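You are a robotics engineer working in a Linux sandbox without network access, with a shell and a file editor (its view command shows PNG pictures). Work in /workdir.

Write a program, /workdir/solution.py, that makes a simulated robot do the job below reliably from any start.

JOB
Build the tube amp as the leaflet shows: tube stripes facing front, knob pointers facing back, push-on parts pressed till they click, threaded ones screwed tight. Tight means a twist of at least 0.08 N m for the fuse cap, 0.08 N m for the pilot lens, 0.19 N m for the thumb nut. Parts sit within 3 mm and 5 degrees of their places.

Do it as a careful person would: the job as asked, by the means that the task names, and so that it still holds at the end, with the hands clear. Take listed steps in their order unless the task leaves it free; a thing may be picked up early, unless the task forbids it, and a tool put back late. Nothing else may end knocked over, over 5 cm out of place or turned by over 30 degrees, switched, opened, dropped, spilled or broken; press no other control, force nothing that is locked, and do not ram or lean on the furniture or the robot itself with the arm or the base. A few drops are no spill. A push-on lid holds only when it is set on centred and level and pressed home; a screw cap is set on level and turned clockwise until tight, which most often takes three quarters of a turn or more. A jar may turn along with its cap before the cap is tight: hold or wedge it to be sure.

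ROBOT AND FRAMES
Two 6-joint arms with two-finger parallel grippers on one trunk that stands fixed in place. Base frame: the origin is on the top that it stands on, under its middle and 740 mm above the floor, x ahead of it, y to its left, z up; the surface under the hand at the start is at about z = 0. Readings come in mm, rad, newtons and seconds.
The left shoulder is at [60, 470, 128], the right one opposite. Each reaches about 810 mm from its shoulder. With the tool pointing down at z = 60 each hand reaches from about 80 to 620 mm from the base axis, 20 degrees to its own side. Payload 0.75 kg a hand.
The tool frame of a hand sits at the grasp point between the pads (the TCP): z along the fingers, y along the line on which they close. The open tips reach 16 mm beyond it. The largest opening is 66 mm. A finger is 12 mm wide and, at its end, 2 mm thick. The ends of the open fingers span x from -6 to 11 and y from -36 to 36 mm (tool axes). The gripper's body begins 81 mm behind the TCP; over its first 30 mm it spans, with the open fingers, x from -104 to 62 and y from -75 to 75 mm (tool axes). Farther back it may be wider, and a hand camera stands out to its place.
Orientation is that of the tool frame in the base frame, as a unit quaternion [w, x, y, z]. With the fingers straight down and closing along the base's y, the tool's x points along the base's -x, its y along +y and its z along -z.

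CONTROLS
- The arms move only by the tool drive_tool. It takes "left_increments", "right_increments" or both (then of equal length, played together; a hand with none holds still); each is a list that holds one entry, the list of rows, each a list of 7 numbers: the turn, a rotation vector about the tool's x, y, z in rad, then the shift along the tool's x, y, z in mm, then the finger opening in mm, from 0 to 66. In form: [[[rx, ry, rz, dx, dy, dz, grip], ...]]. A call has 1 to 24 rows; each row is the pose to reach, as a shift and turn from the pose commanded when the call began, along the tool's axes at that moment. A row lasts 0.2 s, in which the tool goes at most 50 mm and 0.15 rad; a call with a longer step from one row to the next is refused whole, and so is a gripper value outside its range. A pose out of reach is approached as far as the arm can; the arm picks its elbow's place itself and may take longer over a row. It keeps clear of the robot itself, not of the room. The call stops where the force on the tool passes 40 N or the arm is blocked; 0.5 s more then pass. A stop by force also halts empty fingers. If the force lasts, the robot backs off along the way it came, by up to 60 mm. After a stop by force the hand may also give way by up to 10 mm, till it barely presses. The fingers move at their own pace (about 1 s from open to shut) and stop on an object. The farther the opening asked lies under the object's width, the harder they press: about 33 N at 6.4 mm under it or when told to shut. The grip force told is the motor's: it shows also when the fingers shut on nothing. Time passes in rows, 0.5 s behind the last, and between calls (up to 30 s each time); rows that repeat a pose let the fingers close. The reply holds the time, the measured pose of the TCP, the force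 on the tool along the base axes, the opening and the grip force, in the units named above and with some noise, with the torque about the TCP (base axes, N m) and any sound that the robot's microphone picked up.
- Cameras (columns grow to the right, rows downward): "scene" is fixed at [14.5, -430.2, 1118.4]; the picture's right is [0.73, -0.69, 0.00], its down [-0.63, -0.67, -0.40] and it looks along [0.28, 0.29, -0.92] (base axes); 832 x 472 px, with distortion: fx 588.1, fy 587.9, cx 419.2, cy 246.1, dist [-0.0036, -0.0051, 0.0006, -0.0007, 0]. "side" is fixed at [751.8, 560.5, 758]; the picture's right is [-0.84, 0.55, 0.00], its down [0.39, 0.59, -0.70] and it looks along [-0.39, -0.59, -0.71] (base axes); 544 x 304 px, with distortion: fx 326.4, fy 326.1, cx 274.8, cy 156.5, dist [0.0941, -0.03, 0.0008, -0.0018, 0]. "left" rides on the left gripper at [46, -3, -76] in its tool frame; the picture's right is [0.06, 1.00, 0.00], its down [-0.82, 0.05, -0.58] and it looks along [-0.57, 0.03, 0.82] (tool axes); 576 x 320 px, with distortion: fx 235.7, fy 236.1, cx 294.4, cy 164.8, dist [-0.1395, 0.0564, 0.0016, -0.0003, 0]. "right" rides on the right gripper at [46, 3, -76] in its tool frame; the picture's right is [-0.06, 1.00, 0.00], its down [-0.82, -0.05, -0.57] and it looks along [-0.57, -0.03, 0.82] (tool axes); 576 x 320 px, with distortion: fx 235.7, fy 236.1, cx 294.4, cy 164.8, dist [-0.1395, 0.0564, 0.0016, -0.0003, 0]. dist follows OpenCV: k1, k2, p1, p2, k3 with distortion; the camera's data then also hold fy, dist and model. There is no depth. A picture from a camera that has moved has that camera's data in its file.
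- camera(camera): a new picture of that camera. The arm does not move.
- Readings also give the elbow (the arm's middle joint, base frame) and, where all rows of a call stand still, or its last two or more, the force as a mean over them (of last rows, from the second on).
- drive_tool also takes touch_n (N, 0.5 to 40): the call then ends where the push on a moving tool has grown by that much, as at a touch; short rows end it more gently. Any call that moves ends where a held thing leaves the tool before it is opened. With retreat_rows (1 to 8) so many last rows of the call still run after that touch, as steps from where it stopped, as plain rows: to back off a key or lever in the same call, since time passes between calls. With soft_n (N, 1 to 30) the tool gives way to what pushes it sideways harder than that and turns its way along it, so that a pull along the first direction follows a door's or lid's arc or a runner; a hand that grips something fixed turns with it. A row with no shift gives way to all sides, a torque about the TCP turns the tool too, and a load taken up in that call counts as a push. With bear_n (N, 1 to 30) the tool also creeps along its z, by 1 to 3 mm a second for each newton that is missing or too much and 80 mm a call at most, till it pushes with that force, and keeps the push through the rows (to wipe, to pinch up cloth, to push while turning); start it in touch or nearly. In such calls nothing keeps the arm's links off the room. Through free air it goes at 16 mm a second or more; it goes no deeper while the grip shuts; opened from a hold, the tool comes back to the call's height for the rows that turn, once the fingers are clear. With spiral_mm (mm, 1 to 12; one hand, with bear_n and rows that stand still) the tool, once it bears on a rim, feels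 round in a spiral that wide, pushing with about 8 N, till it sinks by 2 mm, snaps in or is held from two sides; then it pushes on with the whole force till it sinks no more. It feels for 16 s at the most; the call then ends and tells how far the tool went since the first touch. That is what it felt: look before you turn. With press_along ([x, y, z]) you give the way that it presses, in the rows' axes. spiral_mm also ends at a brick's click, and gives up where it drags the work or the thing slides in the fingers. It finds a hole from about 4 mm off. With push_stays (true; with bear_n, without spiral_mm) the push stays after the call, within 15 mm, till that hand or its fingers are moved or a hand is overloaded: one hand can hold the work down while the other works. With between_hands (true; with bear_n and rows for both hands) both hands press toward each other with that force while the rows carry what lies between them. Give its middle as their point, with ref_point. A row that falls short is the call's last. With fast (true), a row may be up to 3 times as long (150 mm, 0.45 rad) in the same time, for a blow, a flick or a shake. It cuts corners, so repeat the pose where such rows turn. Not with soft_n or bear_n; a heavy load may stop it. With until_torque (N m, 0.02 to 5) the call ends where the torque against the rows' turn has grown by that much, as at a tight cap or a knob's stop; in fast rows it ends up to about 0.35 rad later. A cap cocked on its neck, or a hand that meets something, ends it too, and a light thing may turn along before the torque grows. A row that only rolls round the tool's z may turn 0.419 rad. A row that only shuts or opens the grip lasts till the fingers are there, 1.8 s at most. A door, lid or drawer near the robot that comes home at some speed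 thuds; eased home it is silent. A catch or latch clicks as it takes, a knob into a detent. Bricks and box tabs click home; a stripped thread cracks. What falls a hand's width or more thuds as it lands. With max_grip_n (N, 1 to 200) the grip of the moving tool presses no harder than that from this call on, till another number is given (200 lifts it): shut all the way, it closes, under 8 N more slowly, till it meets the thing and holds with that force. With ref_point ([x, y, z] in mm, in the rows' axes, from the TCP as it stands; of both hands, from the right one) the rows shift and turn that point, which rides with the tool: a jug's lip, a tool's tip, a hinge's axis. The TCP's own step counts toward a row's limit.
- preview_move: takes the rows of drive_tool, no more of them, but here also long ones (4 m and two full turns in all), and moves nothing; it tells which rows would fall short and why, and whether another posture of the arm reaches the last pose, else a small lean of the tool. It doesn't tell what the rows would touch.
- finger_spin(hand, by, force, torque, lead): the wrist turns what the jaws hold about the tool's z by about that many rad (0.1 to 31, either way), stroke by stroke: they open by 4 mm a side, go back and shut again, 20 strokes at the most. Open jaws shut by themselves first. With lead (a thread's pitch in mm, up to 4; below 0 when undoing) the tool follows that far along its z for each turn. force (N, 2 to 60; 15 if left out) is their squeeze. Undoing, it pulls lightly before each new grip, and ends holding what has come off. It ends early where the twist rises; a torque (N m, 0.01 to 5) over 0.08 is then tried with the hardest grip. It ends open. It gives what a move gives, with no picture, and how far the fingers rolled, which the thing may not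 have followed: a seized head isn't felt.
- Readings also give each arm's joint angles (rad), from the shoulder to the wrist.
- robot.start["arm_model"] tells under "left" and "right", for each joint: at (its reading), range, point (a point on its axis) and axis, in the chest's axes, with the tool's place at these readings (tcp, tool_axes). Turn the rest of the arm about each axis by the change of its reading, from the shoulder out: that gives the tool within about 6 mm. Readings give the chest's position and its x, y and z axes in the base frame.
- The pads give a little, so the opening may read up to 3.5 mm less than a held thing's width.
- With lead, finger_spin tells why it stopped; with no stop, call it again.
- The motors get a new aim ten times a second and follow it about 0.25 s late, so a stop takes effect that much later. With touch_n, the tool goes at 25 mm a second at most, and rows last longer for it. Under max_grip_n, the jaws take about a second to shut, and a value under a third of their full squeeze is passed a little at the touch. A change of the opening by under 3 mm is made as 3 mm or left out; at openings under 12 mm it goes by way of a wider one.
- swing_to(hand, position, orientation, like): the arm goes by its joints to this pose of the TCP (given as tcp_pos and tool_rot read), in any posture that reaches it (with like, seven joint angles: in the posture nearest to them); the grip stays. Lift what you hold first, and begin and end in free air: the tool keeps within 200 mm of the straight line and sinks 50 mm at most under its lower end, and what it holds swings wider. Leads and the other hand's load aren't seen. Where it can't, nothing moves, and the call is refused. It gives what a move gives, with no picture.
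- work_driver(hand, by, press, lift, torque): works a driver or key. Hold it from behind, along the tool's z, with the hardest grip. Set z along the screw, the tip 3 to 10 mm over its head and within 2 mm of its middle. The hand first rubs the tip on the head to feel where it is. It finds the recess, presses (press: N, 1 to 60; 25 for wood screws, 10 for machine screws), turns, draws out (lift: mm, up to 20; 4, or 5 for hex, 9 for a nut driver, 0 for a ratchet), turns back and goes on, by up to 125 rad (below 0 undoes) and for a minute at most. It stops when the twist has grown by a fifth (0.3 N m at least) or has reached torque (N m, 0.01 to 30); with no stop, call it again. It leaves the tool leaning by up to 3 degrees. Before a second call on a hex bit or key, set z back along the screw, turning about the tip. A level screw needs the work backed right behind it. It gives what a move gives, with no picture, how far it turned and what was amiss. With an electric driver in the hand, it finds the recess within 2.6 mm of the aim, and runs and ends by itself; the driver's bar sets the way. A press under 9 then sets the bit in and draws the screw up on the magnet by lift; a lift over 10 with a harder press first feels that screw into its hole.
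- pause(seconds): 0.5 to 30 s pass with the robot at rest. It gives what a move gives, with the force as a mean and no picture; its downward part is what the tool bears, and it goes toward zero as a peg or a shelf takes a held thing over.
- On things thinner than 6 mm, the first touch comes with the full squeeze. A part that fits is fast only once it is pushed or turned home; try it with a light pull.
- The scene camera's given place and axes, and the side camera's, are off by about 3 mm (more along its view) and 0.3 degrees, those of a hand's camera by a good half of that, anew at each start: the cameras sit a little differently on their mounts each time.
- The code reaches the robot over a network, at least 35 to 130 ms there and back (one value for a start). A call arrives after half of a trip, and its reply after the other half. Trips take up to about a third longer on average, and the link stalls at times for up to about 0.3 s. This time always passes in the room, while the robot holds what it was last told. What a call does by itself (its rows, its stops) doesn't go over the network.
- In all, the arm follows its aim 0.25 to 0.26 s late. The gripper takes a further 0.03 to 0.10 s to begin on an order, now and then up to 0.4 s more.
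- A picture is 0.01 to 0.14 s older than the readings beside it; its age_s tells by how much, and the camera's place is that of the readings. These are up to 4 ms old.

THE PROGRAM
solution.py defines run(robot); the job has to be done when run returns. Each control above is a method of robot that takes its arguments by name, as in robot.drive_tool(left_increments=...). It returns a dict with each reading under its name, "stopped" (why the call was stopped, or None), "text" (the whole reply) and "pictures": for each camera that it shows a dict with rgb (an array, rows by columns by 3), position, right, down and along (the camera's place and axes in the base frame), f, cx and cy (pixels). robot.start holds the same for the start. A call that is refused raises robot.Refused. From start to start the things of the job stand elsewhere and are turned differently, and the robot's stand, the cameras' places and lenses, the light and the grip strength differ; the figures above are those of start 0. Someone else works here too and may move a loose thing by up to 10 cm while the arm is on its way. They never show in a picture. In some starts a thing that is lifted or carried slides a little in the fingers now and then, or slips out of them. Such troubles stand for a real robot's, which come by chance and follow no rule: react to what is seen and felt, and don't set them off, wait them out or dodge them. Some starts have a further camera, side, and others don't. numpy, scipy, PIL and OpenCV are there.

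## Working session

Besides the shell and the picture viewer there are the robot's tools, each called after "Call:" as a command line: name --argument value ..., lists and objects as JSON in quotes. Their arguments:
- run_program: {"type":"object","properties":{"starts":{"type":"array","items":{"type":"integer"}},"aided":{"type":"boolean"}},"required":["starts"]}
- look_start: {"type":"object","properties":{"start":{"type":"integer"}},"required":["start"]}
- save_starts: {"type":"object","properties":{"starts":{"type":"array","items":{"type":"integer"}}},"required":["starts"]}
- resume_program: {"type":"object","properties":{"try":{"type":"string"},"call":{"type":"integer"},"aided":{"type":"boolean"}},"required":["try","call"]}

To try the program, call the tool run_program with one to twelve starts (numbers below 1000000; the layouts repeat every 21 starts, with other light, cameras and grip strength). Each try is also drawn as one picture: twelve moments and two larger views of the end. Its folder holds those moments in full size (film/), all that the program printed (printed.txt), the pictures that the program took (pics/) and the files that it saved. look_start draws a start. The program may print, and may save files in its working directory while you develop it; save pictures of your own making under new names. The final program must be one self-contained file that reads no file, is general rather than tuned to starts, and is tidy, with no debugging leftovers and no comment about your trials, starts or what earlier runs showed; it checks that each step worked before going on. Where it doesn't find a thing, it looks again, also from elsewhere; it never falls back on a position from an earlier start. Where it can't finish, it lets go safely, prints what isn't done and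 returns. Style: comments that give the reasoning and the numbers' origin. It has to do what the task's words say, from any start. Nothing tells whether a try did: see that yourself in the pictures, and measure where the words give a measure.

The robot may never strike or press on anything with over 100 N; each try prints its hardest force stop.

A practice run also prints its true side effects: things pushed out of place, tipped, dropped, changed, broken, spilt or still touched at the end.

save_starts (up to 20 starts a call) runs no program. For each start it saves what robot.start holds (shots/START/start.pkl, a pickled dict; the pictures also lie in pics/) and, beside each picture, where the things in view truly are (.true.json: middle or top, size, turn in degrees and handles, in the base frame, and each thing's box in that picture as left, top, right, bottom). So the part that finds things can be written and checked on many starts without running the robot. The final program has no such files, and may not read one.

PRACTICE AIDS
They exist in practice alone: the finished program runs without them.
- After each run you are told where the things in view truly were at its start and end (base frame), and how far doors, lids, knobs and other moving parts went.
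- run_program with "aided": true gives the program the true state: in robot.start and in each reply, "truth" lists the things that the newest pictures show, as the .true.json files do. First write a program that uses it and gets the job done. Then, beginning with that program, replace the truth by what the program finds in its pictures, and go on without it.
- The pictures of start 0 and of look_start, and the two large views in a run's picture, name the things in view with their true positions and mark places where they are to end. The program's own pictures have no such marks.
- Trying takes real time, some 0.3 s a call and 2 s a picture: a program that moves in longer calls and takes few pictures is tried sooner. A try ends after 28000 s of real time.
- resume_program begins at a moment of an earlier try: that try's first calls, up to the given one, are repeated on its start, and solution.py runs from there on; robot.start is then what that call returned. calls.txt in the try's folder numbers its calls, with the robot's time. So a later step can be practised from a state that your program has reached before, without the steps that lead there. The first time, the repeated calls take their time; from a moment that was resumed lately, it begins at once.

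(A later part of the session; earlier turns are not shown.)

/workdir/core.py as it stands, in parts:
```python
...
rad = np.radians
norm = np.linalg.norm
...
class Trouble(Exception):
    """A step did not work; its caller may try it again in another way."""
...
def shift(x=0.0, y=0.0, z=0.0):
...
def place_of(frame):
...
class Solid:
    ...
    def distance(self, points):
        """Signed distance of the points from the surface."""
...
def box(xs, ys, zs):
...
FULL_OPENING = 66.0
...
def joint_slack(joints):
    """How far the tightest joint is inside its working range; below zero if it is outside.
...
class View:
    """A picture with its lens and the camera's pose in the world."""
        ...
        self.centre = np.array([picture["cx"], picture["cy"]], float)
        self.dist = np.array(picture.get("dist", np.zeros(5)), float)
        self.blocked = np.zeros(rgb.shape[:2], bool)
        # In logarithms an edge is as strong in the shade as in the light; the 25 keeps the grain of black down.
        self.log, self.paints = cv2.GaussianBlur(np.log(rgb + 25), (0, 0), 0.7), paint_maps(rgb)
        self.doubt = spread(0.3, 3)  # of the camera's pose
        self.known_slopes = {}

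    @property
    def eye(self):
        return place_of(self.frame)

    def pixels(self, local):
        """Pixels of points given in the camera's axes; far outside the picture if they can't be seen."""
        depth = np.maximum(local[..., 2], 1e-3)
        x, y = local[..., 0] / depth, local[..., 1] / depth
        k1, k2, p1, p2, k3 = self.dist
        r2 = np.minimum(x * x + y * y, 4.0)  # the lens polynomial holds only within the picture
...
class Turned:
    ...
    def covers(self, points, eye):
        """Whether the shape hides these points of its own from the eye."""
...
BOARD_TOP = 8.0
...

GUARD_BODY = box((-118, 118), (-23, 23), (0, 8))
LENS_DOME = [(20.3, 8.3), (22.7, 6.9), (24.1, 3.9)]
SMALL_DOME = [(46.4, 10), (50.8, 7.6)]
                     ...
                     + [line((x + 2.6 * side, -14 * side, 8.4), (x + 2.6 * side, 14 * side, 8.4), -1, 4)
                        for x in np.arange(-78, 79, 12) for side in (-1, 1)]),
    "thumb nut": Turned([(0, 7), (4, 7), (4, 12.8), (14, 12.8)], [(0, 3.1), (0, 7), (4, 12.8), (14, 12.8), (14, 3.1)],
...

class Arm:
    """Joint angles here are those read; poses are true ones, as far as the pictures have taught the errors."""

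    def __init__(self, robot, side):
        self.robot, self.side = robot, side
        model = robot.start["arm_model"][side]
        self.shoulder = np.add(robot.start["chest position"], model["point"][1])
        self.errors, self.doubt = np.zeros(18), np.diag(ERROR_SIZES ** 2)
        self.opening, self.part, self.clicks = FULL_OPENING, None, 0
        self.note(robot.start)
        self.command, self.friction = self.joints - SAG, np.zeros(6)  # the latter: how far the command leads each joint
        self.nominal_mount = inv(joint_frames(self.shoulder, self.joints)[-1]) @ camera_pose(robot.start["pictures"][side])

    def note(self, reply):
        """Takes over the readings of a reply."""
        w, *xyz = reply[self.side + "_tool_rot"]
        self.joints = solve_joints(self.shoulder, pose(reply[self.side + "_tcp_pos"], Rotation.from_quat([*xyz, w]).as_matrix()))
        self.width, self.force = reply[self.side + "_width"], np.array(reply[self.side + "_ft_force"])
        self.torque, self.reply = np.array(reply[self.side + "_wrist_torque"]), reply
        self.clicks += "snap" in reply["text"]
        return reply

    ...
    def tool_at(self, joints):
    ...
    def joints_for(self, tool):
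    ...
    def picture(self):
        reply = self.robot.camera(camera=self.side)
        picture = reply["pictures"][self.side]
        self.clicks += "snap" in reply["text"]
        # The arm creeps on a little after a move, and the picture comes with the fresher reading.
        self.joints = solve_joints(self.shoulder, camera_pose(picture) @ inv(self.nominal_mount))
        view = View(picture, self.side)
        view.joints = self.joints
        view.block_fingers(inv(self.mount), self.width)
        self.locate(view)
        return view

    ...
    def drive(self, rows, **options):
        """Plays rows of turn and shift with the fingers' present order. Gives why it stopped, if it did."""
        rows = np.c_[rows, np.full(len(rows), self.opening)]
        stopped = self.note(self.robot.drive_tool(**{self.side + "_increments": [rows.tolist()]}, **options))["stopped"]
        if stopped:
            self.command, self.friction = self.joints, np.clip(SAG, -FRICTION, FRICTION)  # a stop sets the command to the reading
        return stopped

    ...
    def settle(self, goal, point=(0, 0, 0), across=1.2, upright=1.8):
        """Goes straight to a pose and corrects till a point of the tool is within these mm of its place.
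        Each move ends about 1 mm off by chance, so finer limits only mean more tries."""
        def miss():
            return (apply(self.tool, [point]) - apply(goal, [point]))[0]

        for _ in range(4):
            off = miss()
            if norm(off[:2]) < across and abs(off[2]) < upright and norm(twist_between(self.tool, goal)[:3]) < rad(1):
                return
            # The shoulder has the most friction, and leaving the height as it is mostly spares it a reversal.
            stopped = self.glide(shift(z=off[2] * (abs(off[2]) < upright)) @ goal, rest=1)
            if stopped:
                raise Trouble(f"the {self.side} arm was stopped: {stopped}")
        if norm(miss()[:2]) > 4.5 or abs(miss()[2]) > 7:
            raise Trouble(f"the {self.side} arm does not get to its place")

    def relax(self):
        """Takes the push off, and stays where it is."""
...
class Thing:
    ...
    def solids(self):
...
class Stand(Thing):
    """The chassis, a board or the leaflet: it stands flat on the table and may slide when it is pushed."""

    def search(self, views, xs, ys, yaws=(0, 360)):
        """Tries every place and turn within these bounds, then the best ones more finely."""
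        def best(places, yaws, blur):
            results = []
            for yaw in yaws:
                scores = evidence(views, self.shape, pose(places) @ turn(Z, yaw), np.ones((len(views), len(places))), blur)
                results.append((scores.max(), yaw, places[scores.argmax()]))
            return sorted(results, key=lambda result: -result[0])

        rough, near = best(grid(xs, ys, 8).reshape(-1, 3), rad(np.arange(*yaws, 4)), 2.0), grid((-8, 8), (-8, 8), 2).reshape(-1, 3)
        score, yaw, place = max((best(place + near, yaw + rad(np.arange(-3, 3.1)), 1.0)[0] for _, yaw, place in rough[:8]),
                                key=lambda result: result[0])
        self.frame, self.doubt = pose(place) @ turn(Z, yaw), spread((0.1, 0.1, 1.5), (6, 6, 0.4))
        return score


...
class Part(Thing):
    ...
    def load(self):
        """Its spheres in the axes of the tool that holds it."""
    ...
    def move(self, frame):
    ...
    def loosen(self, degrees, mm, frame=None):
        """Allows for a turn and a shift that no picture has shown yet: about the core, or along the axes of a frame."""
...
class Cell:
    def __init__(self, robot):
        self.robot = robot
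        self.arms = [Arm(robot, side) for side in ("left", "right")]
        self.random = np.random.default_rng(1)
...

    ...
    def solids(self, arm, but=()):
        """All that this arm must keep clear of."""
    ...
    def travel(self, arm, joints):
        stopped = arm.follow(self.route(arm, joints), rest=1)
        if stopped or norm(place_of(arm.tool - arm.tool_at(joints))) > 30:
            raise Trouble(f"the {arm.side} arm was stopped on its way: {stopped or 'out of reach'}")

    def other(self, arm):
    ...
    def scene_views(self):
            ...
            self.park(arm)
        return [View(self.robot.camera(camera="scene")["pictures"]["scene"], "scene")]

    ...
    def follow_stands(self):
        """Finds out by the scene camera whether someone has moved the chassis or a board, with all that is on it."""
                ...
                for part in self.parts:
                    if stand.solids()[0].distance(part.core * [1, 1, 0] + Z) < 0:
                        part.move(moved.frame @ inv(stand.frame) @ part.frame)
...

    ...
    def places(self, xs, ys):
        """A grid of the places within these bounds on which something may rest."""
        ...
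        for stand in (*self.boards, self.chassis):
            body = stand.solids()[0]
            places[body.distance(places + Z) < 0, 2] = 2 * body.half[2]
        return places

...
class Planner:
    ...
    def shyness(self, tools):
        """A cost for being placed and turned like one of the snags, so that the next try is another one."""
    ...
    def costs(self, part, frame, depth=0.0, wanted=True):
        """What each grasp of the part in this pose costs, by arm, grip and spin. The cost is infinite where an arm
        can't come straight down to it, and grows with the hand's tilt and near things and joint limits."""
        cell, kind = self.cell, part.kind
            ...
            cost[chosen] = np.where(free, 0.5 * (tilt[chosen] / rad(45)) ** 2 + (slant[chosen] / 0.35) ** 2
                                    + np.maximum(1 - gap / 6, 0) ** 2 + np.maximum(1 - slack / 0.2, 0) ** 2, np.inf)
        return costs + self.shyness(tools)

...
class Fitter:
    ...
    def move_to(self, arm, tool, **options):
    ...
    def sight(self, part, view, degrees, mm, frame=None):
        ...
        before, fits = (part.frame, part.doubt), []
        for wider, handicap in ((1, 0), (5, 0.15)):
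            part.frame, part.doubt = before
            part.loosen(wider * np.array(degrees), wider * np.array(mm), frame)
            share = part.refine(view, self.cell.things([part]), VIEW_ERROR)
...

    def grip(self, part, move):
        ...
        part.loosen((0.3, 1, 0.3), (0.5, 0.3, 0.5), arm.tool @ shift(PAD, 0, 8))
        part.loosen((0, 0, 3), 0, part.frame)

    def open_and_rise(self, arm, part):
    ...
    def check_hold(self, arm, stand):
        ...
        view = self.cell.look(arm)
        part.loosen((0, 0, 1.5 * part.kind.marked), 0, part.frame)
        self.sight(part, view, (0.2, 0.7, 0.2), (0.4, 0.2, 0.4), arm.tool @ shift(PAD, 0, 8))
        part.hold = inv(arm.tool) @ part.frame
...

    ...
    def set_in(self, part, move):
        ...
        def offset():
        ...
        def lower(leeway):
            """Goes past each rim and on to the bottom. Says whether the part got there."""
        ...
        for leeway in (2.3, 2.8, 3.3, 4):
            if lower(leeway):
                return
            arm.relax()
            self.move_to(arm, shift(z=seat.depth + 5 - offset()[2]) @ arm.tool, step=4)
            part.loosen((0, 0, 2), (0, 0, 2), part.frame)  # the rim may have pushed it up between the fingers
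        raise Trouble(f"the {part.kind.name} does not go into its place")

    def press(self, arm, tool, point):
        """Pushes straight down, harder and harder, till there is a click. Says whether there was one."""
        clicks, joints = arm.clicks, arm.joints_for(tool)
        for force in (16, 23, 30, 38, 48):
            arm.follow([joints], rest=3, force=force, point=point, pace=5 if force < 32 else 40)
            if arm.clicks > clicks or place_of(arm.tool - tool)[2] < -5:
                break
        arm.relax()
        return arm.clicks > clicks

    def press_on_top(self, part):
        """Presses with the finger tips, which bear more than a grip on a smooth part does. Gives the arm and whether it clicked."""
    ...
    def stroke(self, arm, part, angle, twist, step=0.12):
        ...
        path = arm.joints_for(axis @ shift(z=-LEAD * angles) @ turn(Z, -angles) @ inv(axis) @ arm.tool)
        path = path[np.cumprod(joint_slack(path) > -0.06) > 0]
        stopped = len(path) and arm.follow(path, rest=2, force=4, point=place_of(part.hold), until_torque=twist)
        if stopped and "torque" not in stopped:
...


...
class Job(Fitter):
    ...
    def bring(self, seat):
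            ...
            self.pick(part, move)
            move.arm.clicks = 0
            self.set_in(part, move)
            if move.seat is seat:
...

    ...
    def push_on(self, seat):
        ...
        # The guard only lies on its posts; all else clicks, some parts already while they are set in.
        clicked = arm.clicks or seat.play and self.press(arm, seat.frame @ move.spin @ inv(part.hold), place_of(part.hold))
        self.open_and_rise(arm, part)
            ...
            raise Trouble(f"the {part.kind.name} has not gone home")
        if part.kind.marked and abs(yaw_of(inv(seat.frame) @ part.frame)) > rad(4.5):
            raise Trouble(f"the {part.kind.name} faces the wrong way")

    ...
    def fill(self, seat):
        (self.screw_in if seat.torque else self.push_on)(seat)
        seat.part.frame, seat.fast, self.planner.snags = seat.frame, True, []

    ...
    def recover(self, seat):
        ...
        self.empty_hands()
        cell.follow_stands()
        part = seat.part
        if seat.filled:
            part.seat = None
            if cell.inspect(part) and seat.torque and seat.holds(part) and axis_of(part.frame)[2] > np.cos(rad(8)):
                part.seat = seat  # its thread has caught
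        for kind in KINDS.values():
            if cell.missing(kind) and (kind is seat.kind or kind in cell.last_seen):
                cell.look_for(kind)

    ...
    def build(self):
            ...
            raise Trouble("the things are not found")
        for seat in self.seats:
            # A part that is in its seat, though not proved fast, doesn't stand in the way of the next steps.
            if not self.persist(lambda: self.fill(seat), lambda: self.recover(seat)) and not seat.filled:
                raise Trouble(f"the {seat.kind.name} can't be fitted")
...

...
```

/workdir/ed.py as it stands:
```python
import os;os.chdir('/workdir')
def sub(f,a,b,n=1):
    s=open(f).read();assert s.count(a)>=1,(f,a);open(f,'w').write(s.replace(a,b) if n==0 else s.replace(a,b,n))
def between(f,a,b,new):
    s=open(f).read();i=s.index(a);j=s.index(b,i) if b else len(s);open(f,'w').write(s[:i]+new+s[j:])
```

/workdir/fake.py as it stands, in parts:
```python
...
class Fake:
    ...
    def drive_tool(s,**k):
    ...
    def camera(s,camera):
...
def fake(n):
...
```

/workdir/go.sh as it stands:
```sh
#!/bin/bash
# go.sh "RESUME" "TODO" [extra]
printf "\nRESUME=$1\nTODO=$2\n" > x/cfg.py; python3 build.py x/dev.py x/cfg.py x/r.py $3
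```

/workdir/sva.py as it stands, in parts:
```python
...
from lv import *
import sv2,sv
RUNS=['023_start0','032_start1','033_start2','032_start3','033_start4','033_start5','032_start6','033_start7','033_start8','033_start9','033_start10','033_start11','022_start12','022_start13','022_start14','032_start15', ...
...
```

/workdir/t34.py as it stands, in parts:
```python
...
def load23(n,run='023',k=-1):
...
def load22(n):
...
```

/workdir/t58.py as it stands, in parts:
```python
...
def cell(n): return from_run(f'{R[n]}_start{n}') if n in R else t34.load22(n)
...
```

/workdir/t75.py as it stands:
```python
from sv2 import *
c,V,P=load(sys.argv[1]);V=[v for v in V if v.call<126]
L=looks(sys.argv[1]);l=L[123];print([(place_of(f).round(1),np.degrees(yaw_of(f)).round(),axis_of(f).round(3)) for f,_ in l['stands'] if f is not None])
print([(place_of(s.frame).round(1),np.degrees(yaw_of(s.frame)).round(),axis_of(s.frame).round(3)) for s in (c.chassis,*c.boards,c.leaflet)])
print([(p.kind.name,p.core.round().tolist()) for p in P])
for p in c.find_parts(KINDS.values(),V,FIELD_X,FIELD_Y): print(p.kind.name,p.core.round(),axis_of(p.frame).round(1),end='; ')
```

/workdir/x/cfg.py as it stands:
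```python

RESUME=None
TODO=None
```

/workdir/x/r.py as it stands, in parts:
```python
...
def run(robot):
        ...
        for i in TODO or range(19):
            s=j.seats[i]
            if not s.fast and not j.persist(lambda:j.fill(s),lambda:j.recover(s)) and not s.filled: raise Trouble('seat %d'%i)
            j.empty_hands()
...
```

```bash
cd /workdir && cat > /tmp/e.py <<'E'
import sys;sys.path.insert(0,'/workdir')
from ed import *
T,C,A,H,J,G,S=('src/%s.py'%n for n in('e_things','f_cell','e_arm','h_hands','i_job','g_plan','d_shapes'))
sub(T,'''    def search(self, views, xs, ys, yaws=(0, 360)):''','''    def covers(self, points):
        """Whether these points lie over or under its body."""
        return self.solids()[0].distance(points * [1, 1, 0] + BOARD_TOP / 2 * Z) < 0

    def search(self, views, xs, ys, yaws=(0, 360)):''')
sub(C,'''                    if stand.solids()[0].distance(part.core * [1, 1, 0] + Z) < 0:''','''                    if stand.covers(part.core):''')
sub(C,'''            body = stand.solids()[0]
            places[body.distance(places + Z) < 0, 2] = 2 * body.half[2]
''','''            places[stand.covers(places), 2] = 2 * stand.body[0].half[2]
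''')
# 1 pops
sub(A,'''class Arm:
    """Joint angles''','''class Ear:
    """Counts the push fits that are heard snapping home, less those that are heard popping out."""

    def __init__(self):
        self.clicks = 0

    def listen(self, reply):
        for sounds in reply["text"].split("heard:")[1:]:
            self.clicks += sounds.split("\\n")[0].count("snap") - sounds.split("\\n")[0].count("pop")
        return reply


class Arm:
    """Joint angles''')
sub(A,'''    def __init__(self, robot, side):
        self.robot, self.side = robot, side''','''    def __init__(self, robot, side, ear):
        self.robot, self.side, self.ear = robot, side, ear''')
sub(A,'self.opening, self.part, self.clicks = FULL_OPENING, None, 0','self.opening, self.part = FULL_OPENING, None')
between(A,'''        self.width, self.force = reply''','''    @property
    def stand''','''        self.width = reply[self.side + "_width"]

''')
sub(A,'''        reply = self.robot.camera(camera=self.side)
        picture = reply["pictures"][self.side]
        self.clicks += "snap" in reply["text"]
''','''        picture = self.ear.listen(self.robot.camera(camera=self.side))["pictures"][self.side]
''')
sub(A,'''        stopped = self.note(self.robot.drive_tool(**{self.side + "_increments": [rows.tolist()]}, **options))["stopped"]
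''','''        reply = self.ear.listen(self.robot.drive_tool(**{self.side + "_increments": [rows.tolist()]}, **options))
        self.note(reply)
        stopped = reply["stopped"] or ("a pose is out of reach" if "out of reach" in reply["text"] else None)
''')
sub(C,'''        self.robot = robot
        self.arms = [Arm(robot, side) for side in ("left", "right")]''','''        self.robot, self.ear = robot, Ear()
        self.arms = [Arm(robot, side, self.ear) for side in ("left", "right")]''')
sub(C,'''        if stopped or norm(place_of(arm.tool - arm.tool_at(joints))) > 30:
            raise Trouble(f"the {arm.side} arm was stopped on its way: {stopped or 'out of reach'}")''','''        if stopped:
            raise Trouble(f"the {arm.side} arm was stopped on its way: {stopped}")''')
sub(A,'abs(miss()[2]) > 7:','abs(miss()[2]) > 10:')
sub(H,'''        clicks, joints = arm.clicks, arm.joints_for(tool)''','''        ear, joints = self.cell.ear, arm.joints_for(tool)''')
sub(H,'''            if arm.clicks > clicks or place_of''','''            if ear.clicks > clicks or place_of''')
sub(H,'''        return arm.clicks > clicks''','''        return ear.clicks > clicks''')
sub(H,'''        ear, joints = self.cell.ear, arm.joints_for(tool)
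''','''        ear, joints = self.cell.ear, arm.joints_for(tool)
        clicks = ear.clicks
''')
sub(H,'''            if lower(leeway):
                return
            arm.relax()
            self.move_to(arm, shift(z=seat.depth + 5 - offset()[2]) @ arm.tool, step=4)
            part.loosen((0, 0, 2), (0, 0, 2), part.frame)  # the rim may have pushed it up between the fingers
''','''            if lower(leeway) and (cell.ear.clicks >= 0 or move is part.way_back):
                return
            arm.relax()
            self.move_to(arm, shift(z=seat.depth + 5 - offset()[2]) @ arm.tool, step=4)
            part.loosen((0, 0, 1), (0, 0, 2), part.frame)  # the rim may have pushed it up between the fingers
            if cell.ear.clicks < 0 and move is not part.way_back:
                raise Trouble(f"the {part.kind.name} has levered another part out")
''')
sub(J,'''            move.arm.clicks = 0
''','')
sub(J,'''        clicked = arm.clicks or seat.play and''','''        clicked = self.cell.ear.clicks > 0 or seat.play and''')
sub(J,'''seat.part.frame, seat.fast, self.planner.snags = seat.frame, True, []''','''seat.part.frame, seat.fast = seat.frame, True''')
sub(J,'''        cell.follow_stands()
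        part = seat.part
''','''        cell.follow_stands()
        fast = [other for other in self.seats[::-1] if other.fast and other.play and not other.torque]
        if cell.ear.clicks < 0 and fast:  # a pop without a snap: the nearest part has been levered out
            cell.ear.clicks = 0
            self.press_on_top(min(fast, key=lambda other: norm(place_of(other.frame - seat.frame)[:2])).part)
            cell.ear.clicks = 0
        part = seat.part
''')
sub(J,'''        for seat in self.seats:
            # A part''','''        for seat in self.seats:
            self.cell.ear.clicks, self.planner.snags = 0, []
            # A part''')
# 2 yaw
sub(H,'''        part.loosen((0, 0, 3), 0, part.frame)
''','''        part.loosen((0, 0, 0.4), 0, part.frame)
''')
sub(H,'''        part.loosen((0, 0, 1.5 * part.kind.marked), 0, part.frame)
''','')
sub(J,'> rad(4.5):','> rad(4):')
# 3 stroke
sub(H,'''        path = path[np.cumprod(joint_slack(path) > -0.06) > 0]
''','''        smooth = np.abs(np.diff(np.vstack([arm.joints, path]), axis=0)).max(1) < 0.5  # no joint jumps from one end of its range to the other
        path = path[np.cumprod(smooth & (joint_slack(path) > -0.06)) > 0]
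''')
# 4 stretched
sub(G,'''        can't come straight down to it, and grows with the hand's tilt and near things and joint limits."""''','''        can't come straight down to it. It grows with the hand's tilt, near things and joint limits, and for
        a stretched arm, whose height is hard to set."""''')
sub(G,'''                                    + np.maximum(1 - gap / 6, 0) ** 2 + np.maximum(1 - slack / 0.2, 0) ** 2, np.inf)''','''                                    + np.maximum(1 - gap / 6, 0) ** 2 + np.maximum(1 - slack / 0.2, 0) ** 2
                                    + np.maximum(2.1 - 2 * joints[0, :, 2], 0) ** 2, np.inf)''')
sub(G,'''        return costs + self.shyness(tools)''','''        off_middle = 0 if kind.round else np.abs(kind.grasps[..., 0, 3]) / 150  # the guard would hang askew
        return costs + off_middle + self.shyness(tools)''')
# 5 guard
sub(S,'GUARD_BODY = box((-118, 118), (-23, 23), (0, 8))\n','GUARD_BODY, GUARD_PITCH = box((-118, 118), (-23, 23), (0, 8)), 12\n')
sub(S,'np.arange(-78, 79, 12)','np.arange(-78, 79, GUARD_PITCH)')
sub(H,'''        for wider, handicap in ((1, 0), (5, 0.15)):
            part.frame, part.doubt = before
''','''        # The guard looks much the same one stripe further on.
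        for slid, wider, handicap in [(0, 1, 0), (0, 5, 0.15)] + [(-GUARD_PITCH, 1, 0.05), (GUARD_PITCH, 1, 0.05)] * (not part.kind.round):
            part.frame, part.doubt = before[0] @ shift(slid), before[1]
''')
sub('x/r.py','''            s=j.seats[i]
''','''            s=j.seats[i];c.ear.clicks=0;j.planner.snags=[]
''')
E
python3 /tmp/e.py; grep -n "\.force\|\.torque\b\|\.reply\|\.clicks" src/*.py x/*.py fake.py | cut -c1-140; ./go.sh None None; python3 t75.py 035_start123 | tail -1
```

```text
src/e_arm.py:22:        self.clicks = 0
src/e_arm.py:26:            self.clicks += sounds.split("\n")[0].count("snap") - sounds.split("\n")[0].count("pop")
src/g_plan.py:89:        return costs + (seat.torque > 0) * 2.5 / (turns + 0.3), turns
src/h_hands.py:146:            if lower(leeway) and (cell.ear.clicks >= 0 or move is part.way_back):
src/h_hands.py:151:            if cell.ear.clicks < 0 and move is not part.way_back:
src/h_hands.py:158:        clicks = ear.clicks
src/h_hands.py:161:            if ear.clicks > clicks or place_of(arm.tool - tool)[2] < -5:
src/h_hands.py:164:        return ear.clicks > clicks
src/i_job.py:56:        clicked = self.cell.ear.clicks > 0 or seat.play and self.press(arm, seat.frame @ move.spin @ inv(part.hold), place_o
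src/i_job.py:94:        (self.screw_in if seat.torque else self.push_on)(seat)
src/i_job.py:119:        fast = [other for other in self.seats[::-1] if other.fast and other.play and not other.torque]
src/i_job.py:120:        if cell.ear.clicks < 0 and fast:  # a pop without a snap: the nearest part has been levered out
src/i_job.py:121:            cell.ear.clicks = 0
src/i_job.py:123:            cell.ear.clicks = 0
src/i_job.py:127:            if cell.inspect(part) and seat.torque and seat.holds(part) and axis_of(part.frame)[2] > np.cos(rad(8)):
src/i_job.py:149:            self.cell.ear.clicks, self.planner.snags = 0, []
x/base.py:21:def say(a,tag): print(f"  {tag}: t={a.reply['time']} tcp={place_of(a.tool)} w={a.width} F={a.force} T={np.array(a.reply[a.side+
x/base.py:81:        arm.glide(T@shift(0,0,-25));t=arm.reply['time'];arm.settle(T)
x/base.py:105:    arm.glide(shift(0,0,12)@T);t=arm.reply['time'];arm.settle(shift(0,0,4)@T,tip);c.look(arm,'near '+p.name);print('  ',c.rel(
x/base.py:108:        c.press(arm,n,rows=4 if spiral and k==0 else 10,**({'spiral_mm':spiral} if spiral and k==0 else {}));ok='snap' in arm.
x/base.py:118:        ok='snap' in arm.reply['text'];c.look(arm,'tips');print('  ',c.rel(p))
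x/base.py:129:        say(arm,f'straight {n} {(apply(arm.tool,[point])[0]-goal)[:2]}');ok='snap' in arm.reply['text'];c.refresh(arm.reply);p
x/e2.py:13:            rec.append((cq.copy(),R.joints.copy(),np.array(R.reply['right_joint angles'])[[0,1,3,4,5,6]],R.reply['time']))
x/e4.py:4:    r=a.reply;T=np.array(r[a.side+'_wrist_torque']);print(f"  {tag}: z={place_of(a.tool)} w={a.width} F={a.force} Tz={T@axis_of(a.
x/e5.py:4:    r=a.reply;T=np.array(r[a.side+'_wrist_torque']);Tr=joint_frames(a.shoulder,a.joints)[-1];print(f"  {tag}: p={place_of(a.tool)-
x/e6.py:2:    r=a.reply;T=np.array(r[a.side+'_wrist_torque']);Tr=joint_frames(a.shoulder,a.joints)[-1];print(f"  {tag}: p={place_of(a.tool)-
x/k1.py:14:                st=arm.follow([q],rest=5,force=F,point=pt,pace=1.5);r=arm.reply
x/k1.py:15:                out.append((F,arm.command,arm.joints,arm.force,arm.torque,arm.friction,st));trace('PUSH',F,place_of(arm.tool-T),n
x/n1.py:9:        out.append(f"{a:.2f}:{arm.torque[2]:.2f} w{arm.width} ({f[0,3]:.0f},{f[1,3]:.0f})"+(extra(arm.reply)))
x/n1.py:11:    print(' | '.join(out));print(arm.reply['right_grasp_force']);dump()
x/r.py:19:            s=j.seats[i];c.ear.clicks=0;j.planner.snags=[]
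2334 lines
shield [434. 129.  15.] [ 1.  -0.3  0. ]; shield [382. 183.  22.] [-1.  0.  0.]; shield [441. 330.  24.] [ 0.1 -1.   0. ]; capacitor [363. 285.  23.] [ 0.9  0.5 -0. ]; capacitor [396. 341.  21.] [ 0.5 -0.8  0.1]; thumb nut [ 321. -388.   18.] [0.  0.1 1. ]; thumb nut [ 172. -297.    9.] [-0.   0.2  1. ]; guard [ 348. -455.   28.] [ 0. -0.  1.]; rectifier [304. 312.  64.] [ 0. -0.  1.]; power tube [303. 250.  70.] [ 0. -0.  1.]; power tube [304. 187.  70.] [0. 0. 1.]; small tube [239. 311.  56.] [-0. -0.  1.]; small tube [239. 250.  56.] [0. 0. 1.]; small tube [239. 188.  57.] [-0. -0.  1.]; knob [ 259. -324.   20.] [0.1 0.  1. ]; knob [ 319. -327.   21.] [-0.  0.  1.]; knob [ 378. -327.   21.] [0. 0. 1.]; pilot lens [ 440. -387.   28.] [-0.2  0.2  1. ]; fuse cap [ 369. -406.   21.] [ 0.1 -1.   0. ]; 
```

```bash
cd /workdir && cat > /tmp/e.py <<'E'
import sys;sys.path.insert(0,'/workdir')
from ed import *
T,C,A,H,J,G,S=('src/%s.py'%n for n in('e_things','f_cell','e_arm','h_hands','i_job','g_plan','d_shapes'))
between(J,'''        fast = [other for other in self.seats[::-1]''','''        part = seat.part
        if seat.filled''','''        if cell.ear.clicks < 0:  # a pop without a snap: the nearest push-on part has been levered out
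            cell.ear.clicks, fast = 0, [other for other in self.seats[::-1] if other.fast and other.play and not other.torque]
            if fast:
                self.press_on_top(min(fast, key=lambda other: norm(place_of(other.frame - seat.frame)[:2])).part)
            cell.ear.clicks = 0
''')
sub(C,'View(self.robot.camera(camera="scene")["pictures"]','View(self.ear.listen(self.robot.camera(camera="scene"))["pictures"]')
E
python3 /tmp/e.py; ./go.sh None None; timeout 500 python3 fake.py 4 2>&1 | tail -5 | cut -c1-200
```

```text
2334 lines
                                               ~~~~~~~~~~^^^
  File "/workdir/t34.py", line 17, in load22
    c.find_parts([v for v in views if v.camera!='scene'],FIELD_X,FIELD_Y);pickle.dump(([(p.kind.name,p.frame) for p in c.parts],[s.frame for s in(*c.boards,c.leaflet)]),open(fn,'wb'))
    ~~~~~~~~~~~~^^^^^^^^^^^^^^^^^^^^^^^^^^^^^^^^^^^^^^^^^^^^^^^^^^^^^^^^^
TypeError: Cell.find_parts() missing 1 required positional argument: 'ys'
```

```bash
cd /workdir && sed -n 1,200p fake.py | cut -c1-220 | head -50; timeout 500 python3 fake.py 1 2>&1 | tail -5 | cut -c1-200
```

```text
# kinematic dry run of the whole job on surveyed layouts: catches crashes, reach and route failures
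import sys,time,pickle,traceback,core
from core import *
import t34
class Fake:
    class Refused(Exception): pass
    def __init__(s,n,c):
        s.start=pickle.load(open(f'shots/{n}/start.pkl','rb'));s.n=0;s.pics=0;s.rows=0;s.r=dict(s.start);s.cmd={};s.strokes=0
    def sync(s,a):
        q=s.cmd[a.side]+SAG;q=q-np.clip(q-s.q[a.side],-FRICTION,FRICTION);s.q[a.side]=q;T=joint_frames(a.shoulder,q)[-1]
        s.r[a.side+'_tcp_pos']=place_of(T);x=Rotation.from_matrix(T[:3,:3]).as_quat();s.r[a.side+'_tool_rot']=[x[3],*x[:3]]
    def drive_tool(s,**k):
        s.n+=1;h='left' if 'left_increments' in k else 'right';a=s.job.cell.arms[h=='right'];R=np.array(k[h+'_increments'][0]);s.rows+=len(R);assert 1<=len(R)<=24
        P=np.concatenate([[np.eye(4)],pose(R[:,3:6],rotation(R[:,:3]))]);d=twist_between(P[:-1],P[1:]);assert norm(d[:,:3],axis=1).max()<=.15 and norm(d[:,3:],axis=1).max()<=50
        s.cmd[h]=solve_joints(a.shoulder,joint_frames(a.shoulder,s.cmd[h])[-1]@P[-1]);assert np.isfinite(s.cmd[h]).all()
        fr=[f.name for f in traceback.extract_stack()];s.r['stopped']=None;s.r['text']=''
        if 'stroke' in fr and 'until_torque' in k:
            s.strokes+=1
            if s.strokes>4: s.r["stopped"]="torque";s.cmd[h]=s.q[h]
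        if 'press_on_top' in fr and 'press' in fr: s.r['text']='heard: snap'
        elif 'press' in fr: pass
        elif not(k.get('until_torque') and s.r['stopped']): s.sync(a)
        s.r[h+'_width']=R[-1,6] if R[-1,6]>0 else s.kind.width-1
        return dict(s.r)
    def pause(s,seconds): return dict(s.r)
    def camera(s,camera):
        s.pics+=1;p=dict(s.start['pictures'][camera])
        if camera!='scene':
            a=s.job.cell.arms[camera=='right'];T=joint_frames(a.shoulder,s.q[camera])[-1]@a.nominal_mount;p.update(position=place_of(T),right=T[:3,0],down=T[:3,1],along=T[:3,2])
        return dict(pictures={camera:p},text="")
def fake(n):
    c=t34.load23(n,k=0) if n in(0,5,8,10) else t34.load22(n);r=Fake(n,c);j=Job(r);r.job=j;e=j.cell;e.unseen=[];e.parts=c.parts
    for a,b in zip(e.arms,c.arms): a.errors=b.errors;a.doubt=a.doubt*1e-4
    for a,b in zip((e.chassis,*e.boards,e.leaflet),(c.chassis,*c.boards,c.leaflet)): a.frame=b.frame;a.doubt=spread(.1,.3)
    r.cmd={a.side:a.command for a in e.arms};r.q={a.side:a.joints for a in e.arms};return j,r
core.fit=lambda view,shape,prior,cov,solids=():Fit(prior,np.eye(6),100,.9)
core.seek=lambda kind,views,places,weights,solids,guesses,random:[(.7,g) for g in guesses]
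def fm(p,views,solids):
    if not p.__dict__.get('spun'): p.spun=True;p.frame=p.frame@turn(Z,np.random.uniform(0,7))
    p.shape=Marked(p.kind.shape);return .7
Part.find_mark=fm
if __name__=='__main__':
  for n in map(int,sys.argv[1:]):
    j,r=fake(n);t=time.process_time();out=[]
    for i,s in enumerate(j.seats):
        r.kind=s.kind;r.strokes=0
        try: j.fill(s)
        except Trouble as e:
            out.append(f'{i}:{e} [{">".join(f.name for f in traceback.extract_tb(e.__traceback__)[2:])}]')
            for a in j.cell.arms:
                                               ~~~~~~~~~~^^^
  File "/workdir/t34.py", line 17, in load22
    c.find_parts([v for v in views if v.camera!='scene'],FIELD_X,FIELD_Y);pickle.dump(([(p.kind.name,p.frame) for p in c.parts],[s.frame for s in(*c.boards,c.leaflet)]),open(fn,'wb'))
    ~~~~~~~~~~~~^^^^^^^^^^^^^^^^^^^^^^^^^^^^^^^^^^^^^^^^^^^^^^^^^^^^^^^^^
TypeError: Cell.find_parts() missing 1 required positional argument: 'ys'
```

```bash
cd /workdir && python3 - <<'E'
from ed import *
sub('fake.py','import t34','import sv2')
sub('fake.py',"c=t34.load23(n,k=0) if n in(0,5,8,10) else t34.load22(n);","c,_,c.parts=sv2.load(f'035_start{n}');n%=21;[setattr(p,'seat',None) or setattr(p,'shape',p.kind.shape) for p in c.parts];")
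sub('fake.py',"r.kind=s.kind;r.strokes=0","r.kind=s.kind;r.strokes=0;j.cell.ear.clicks=0")
E
timeout 550 python3 fake.py 119 2>&1 | tail -5 | cut -c1-300
```

```text
119
   52s calls 658 rows 5139 pics 150
```

```bash
cd /workdir
./go.sh None None
```

```text
2334 lines
```

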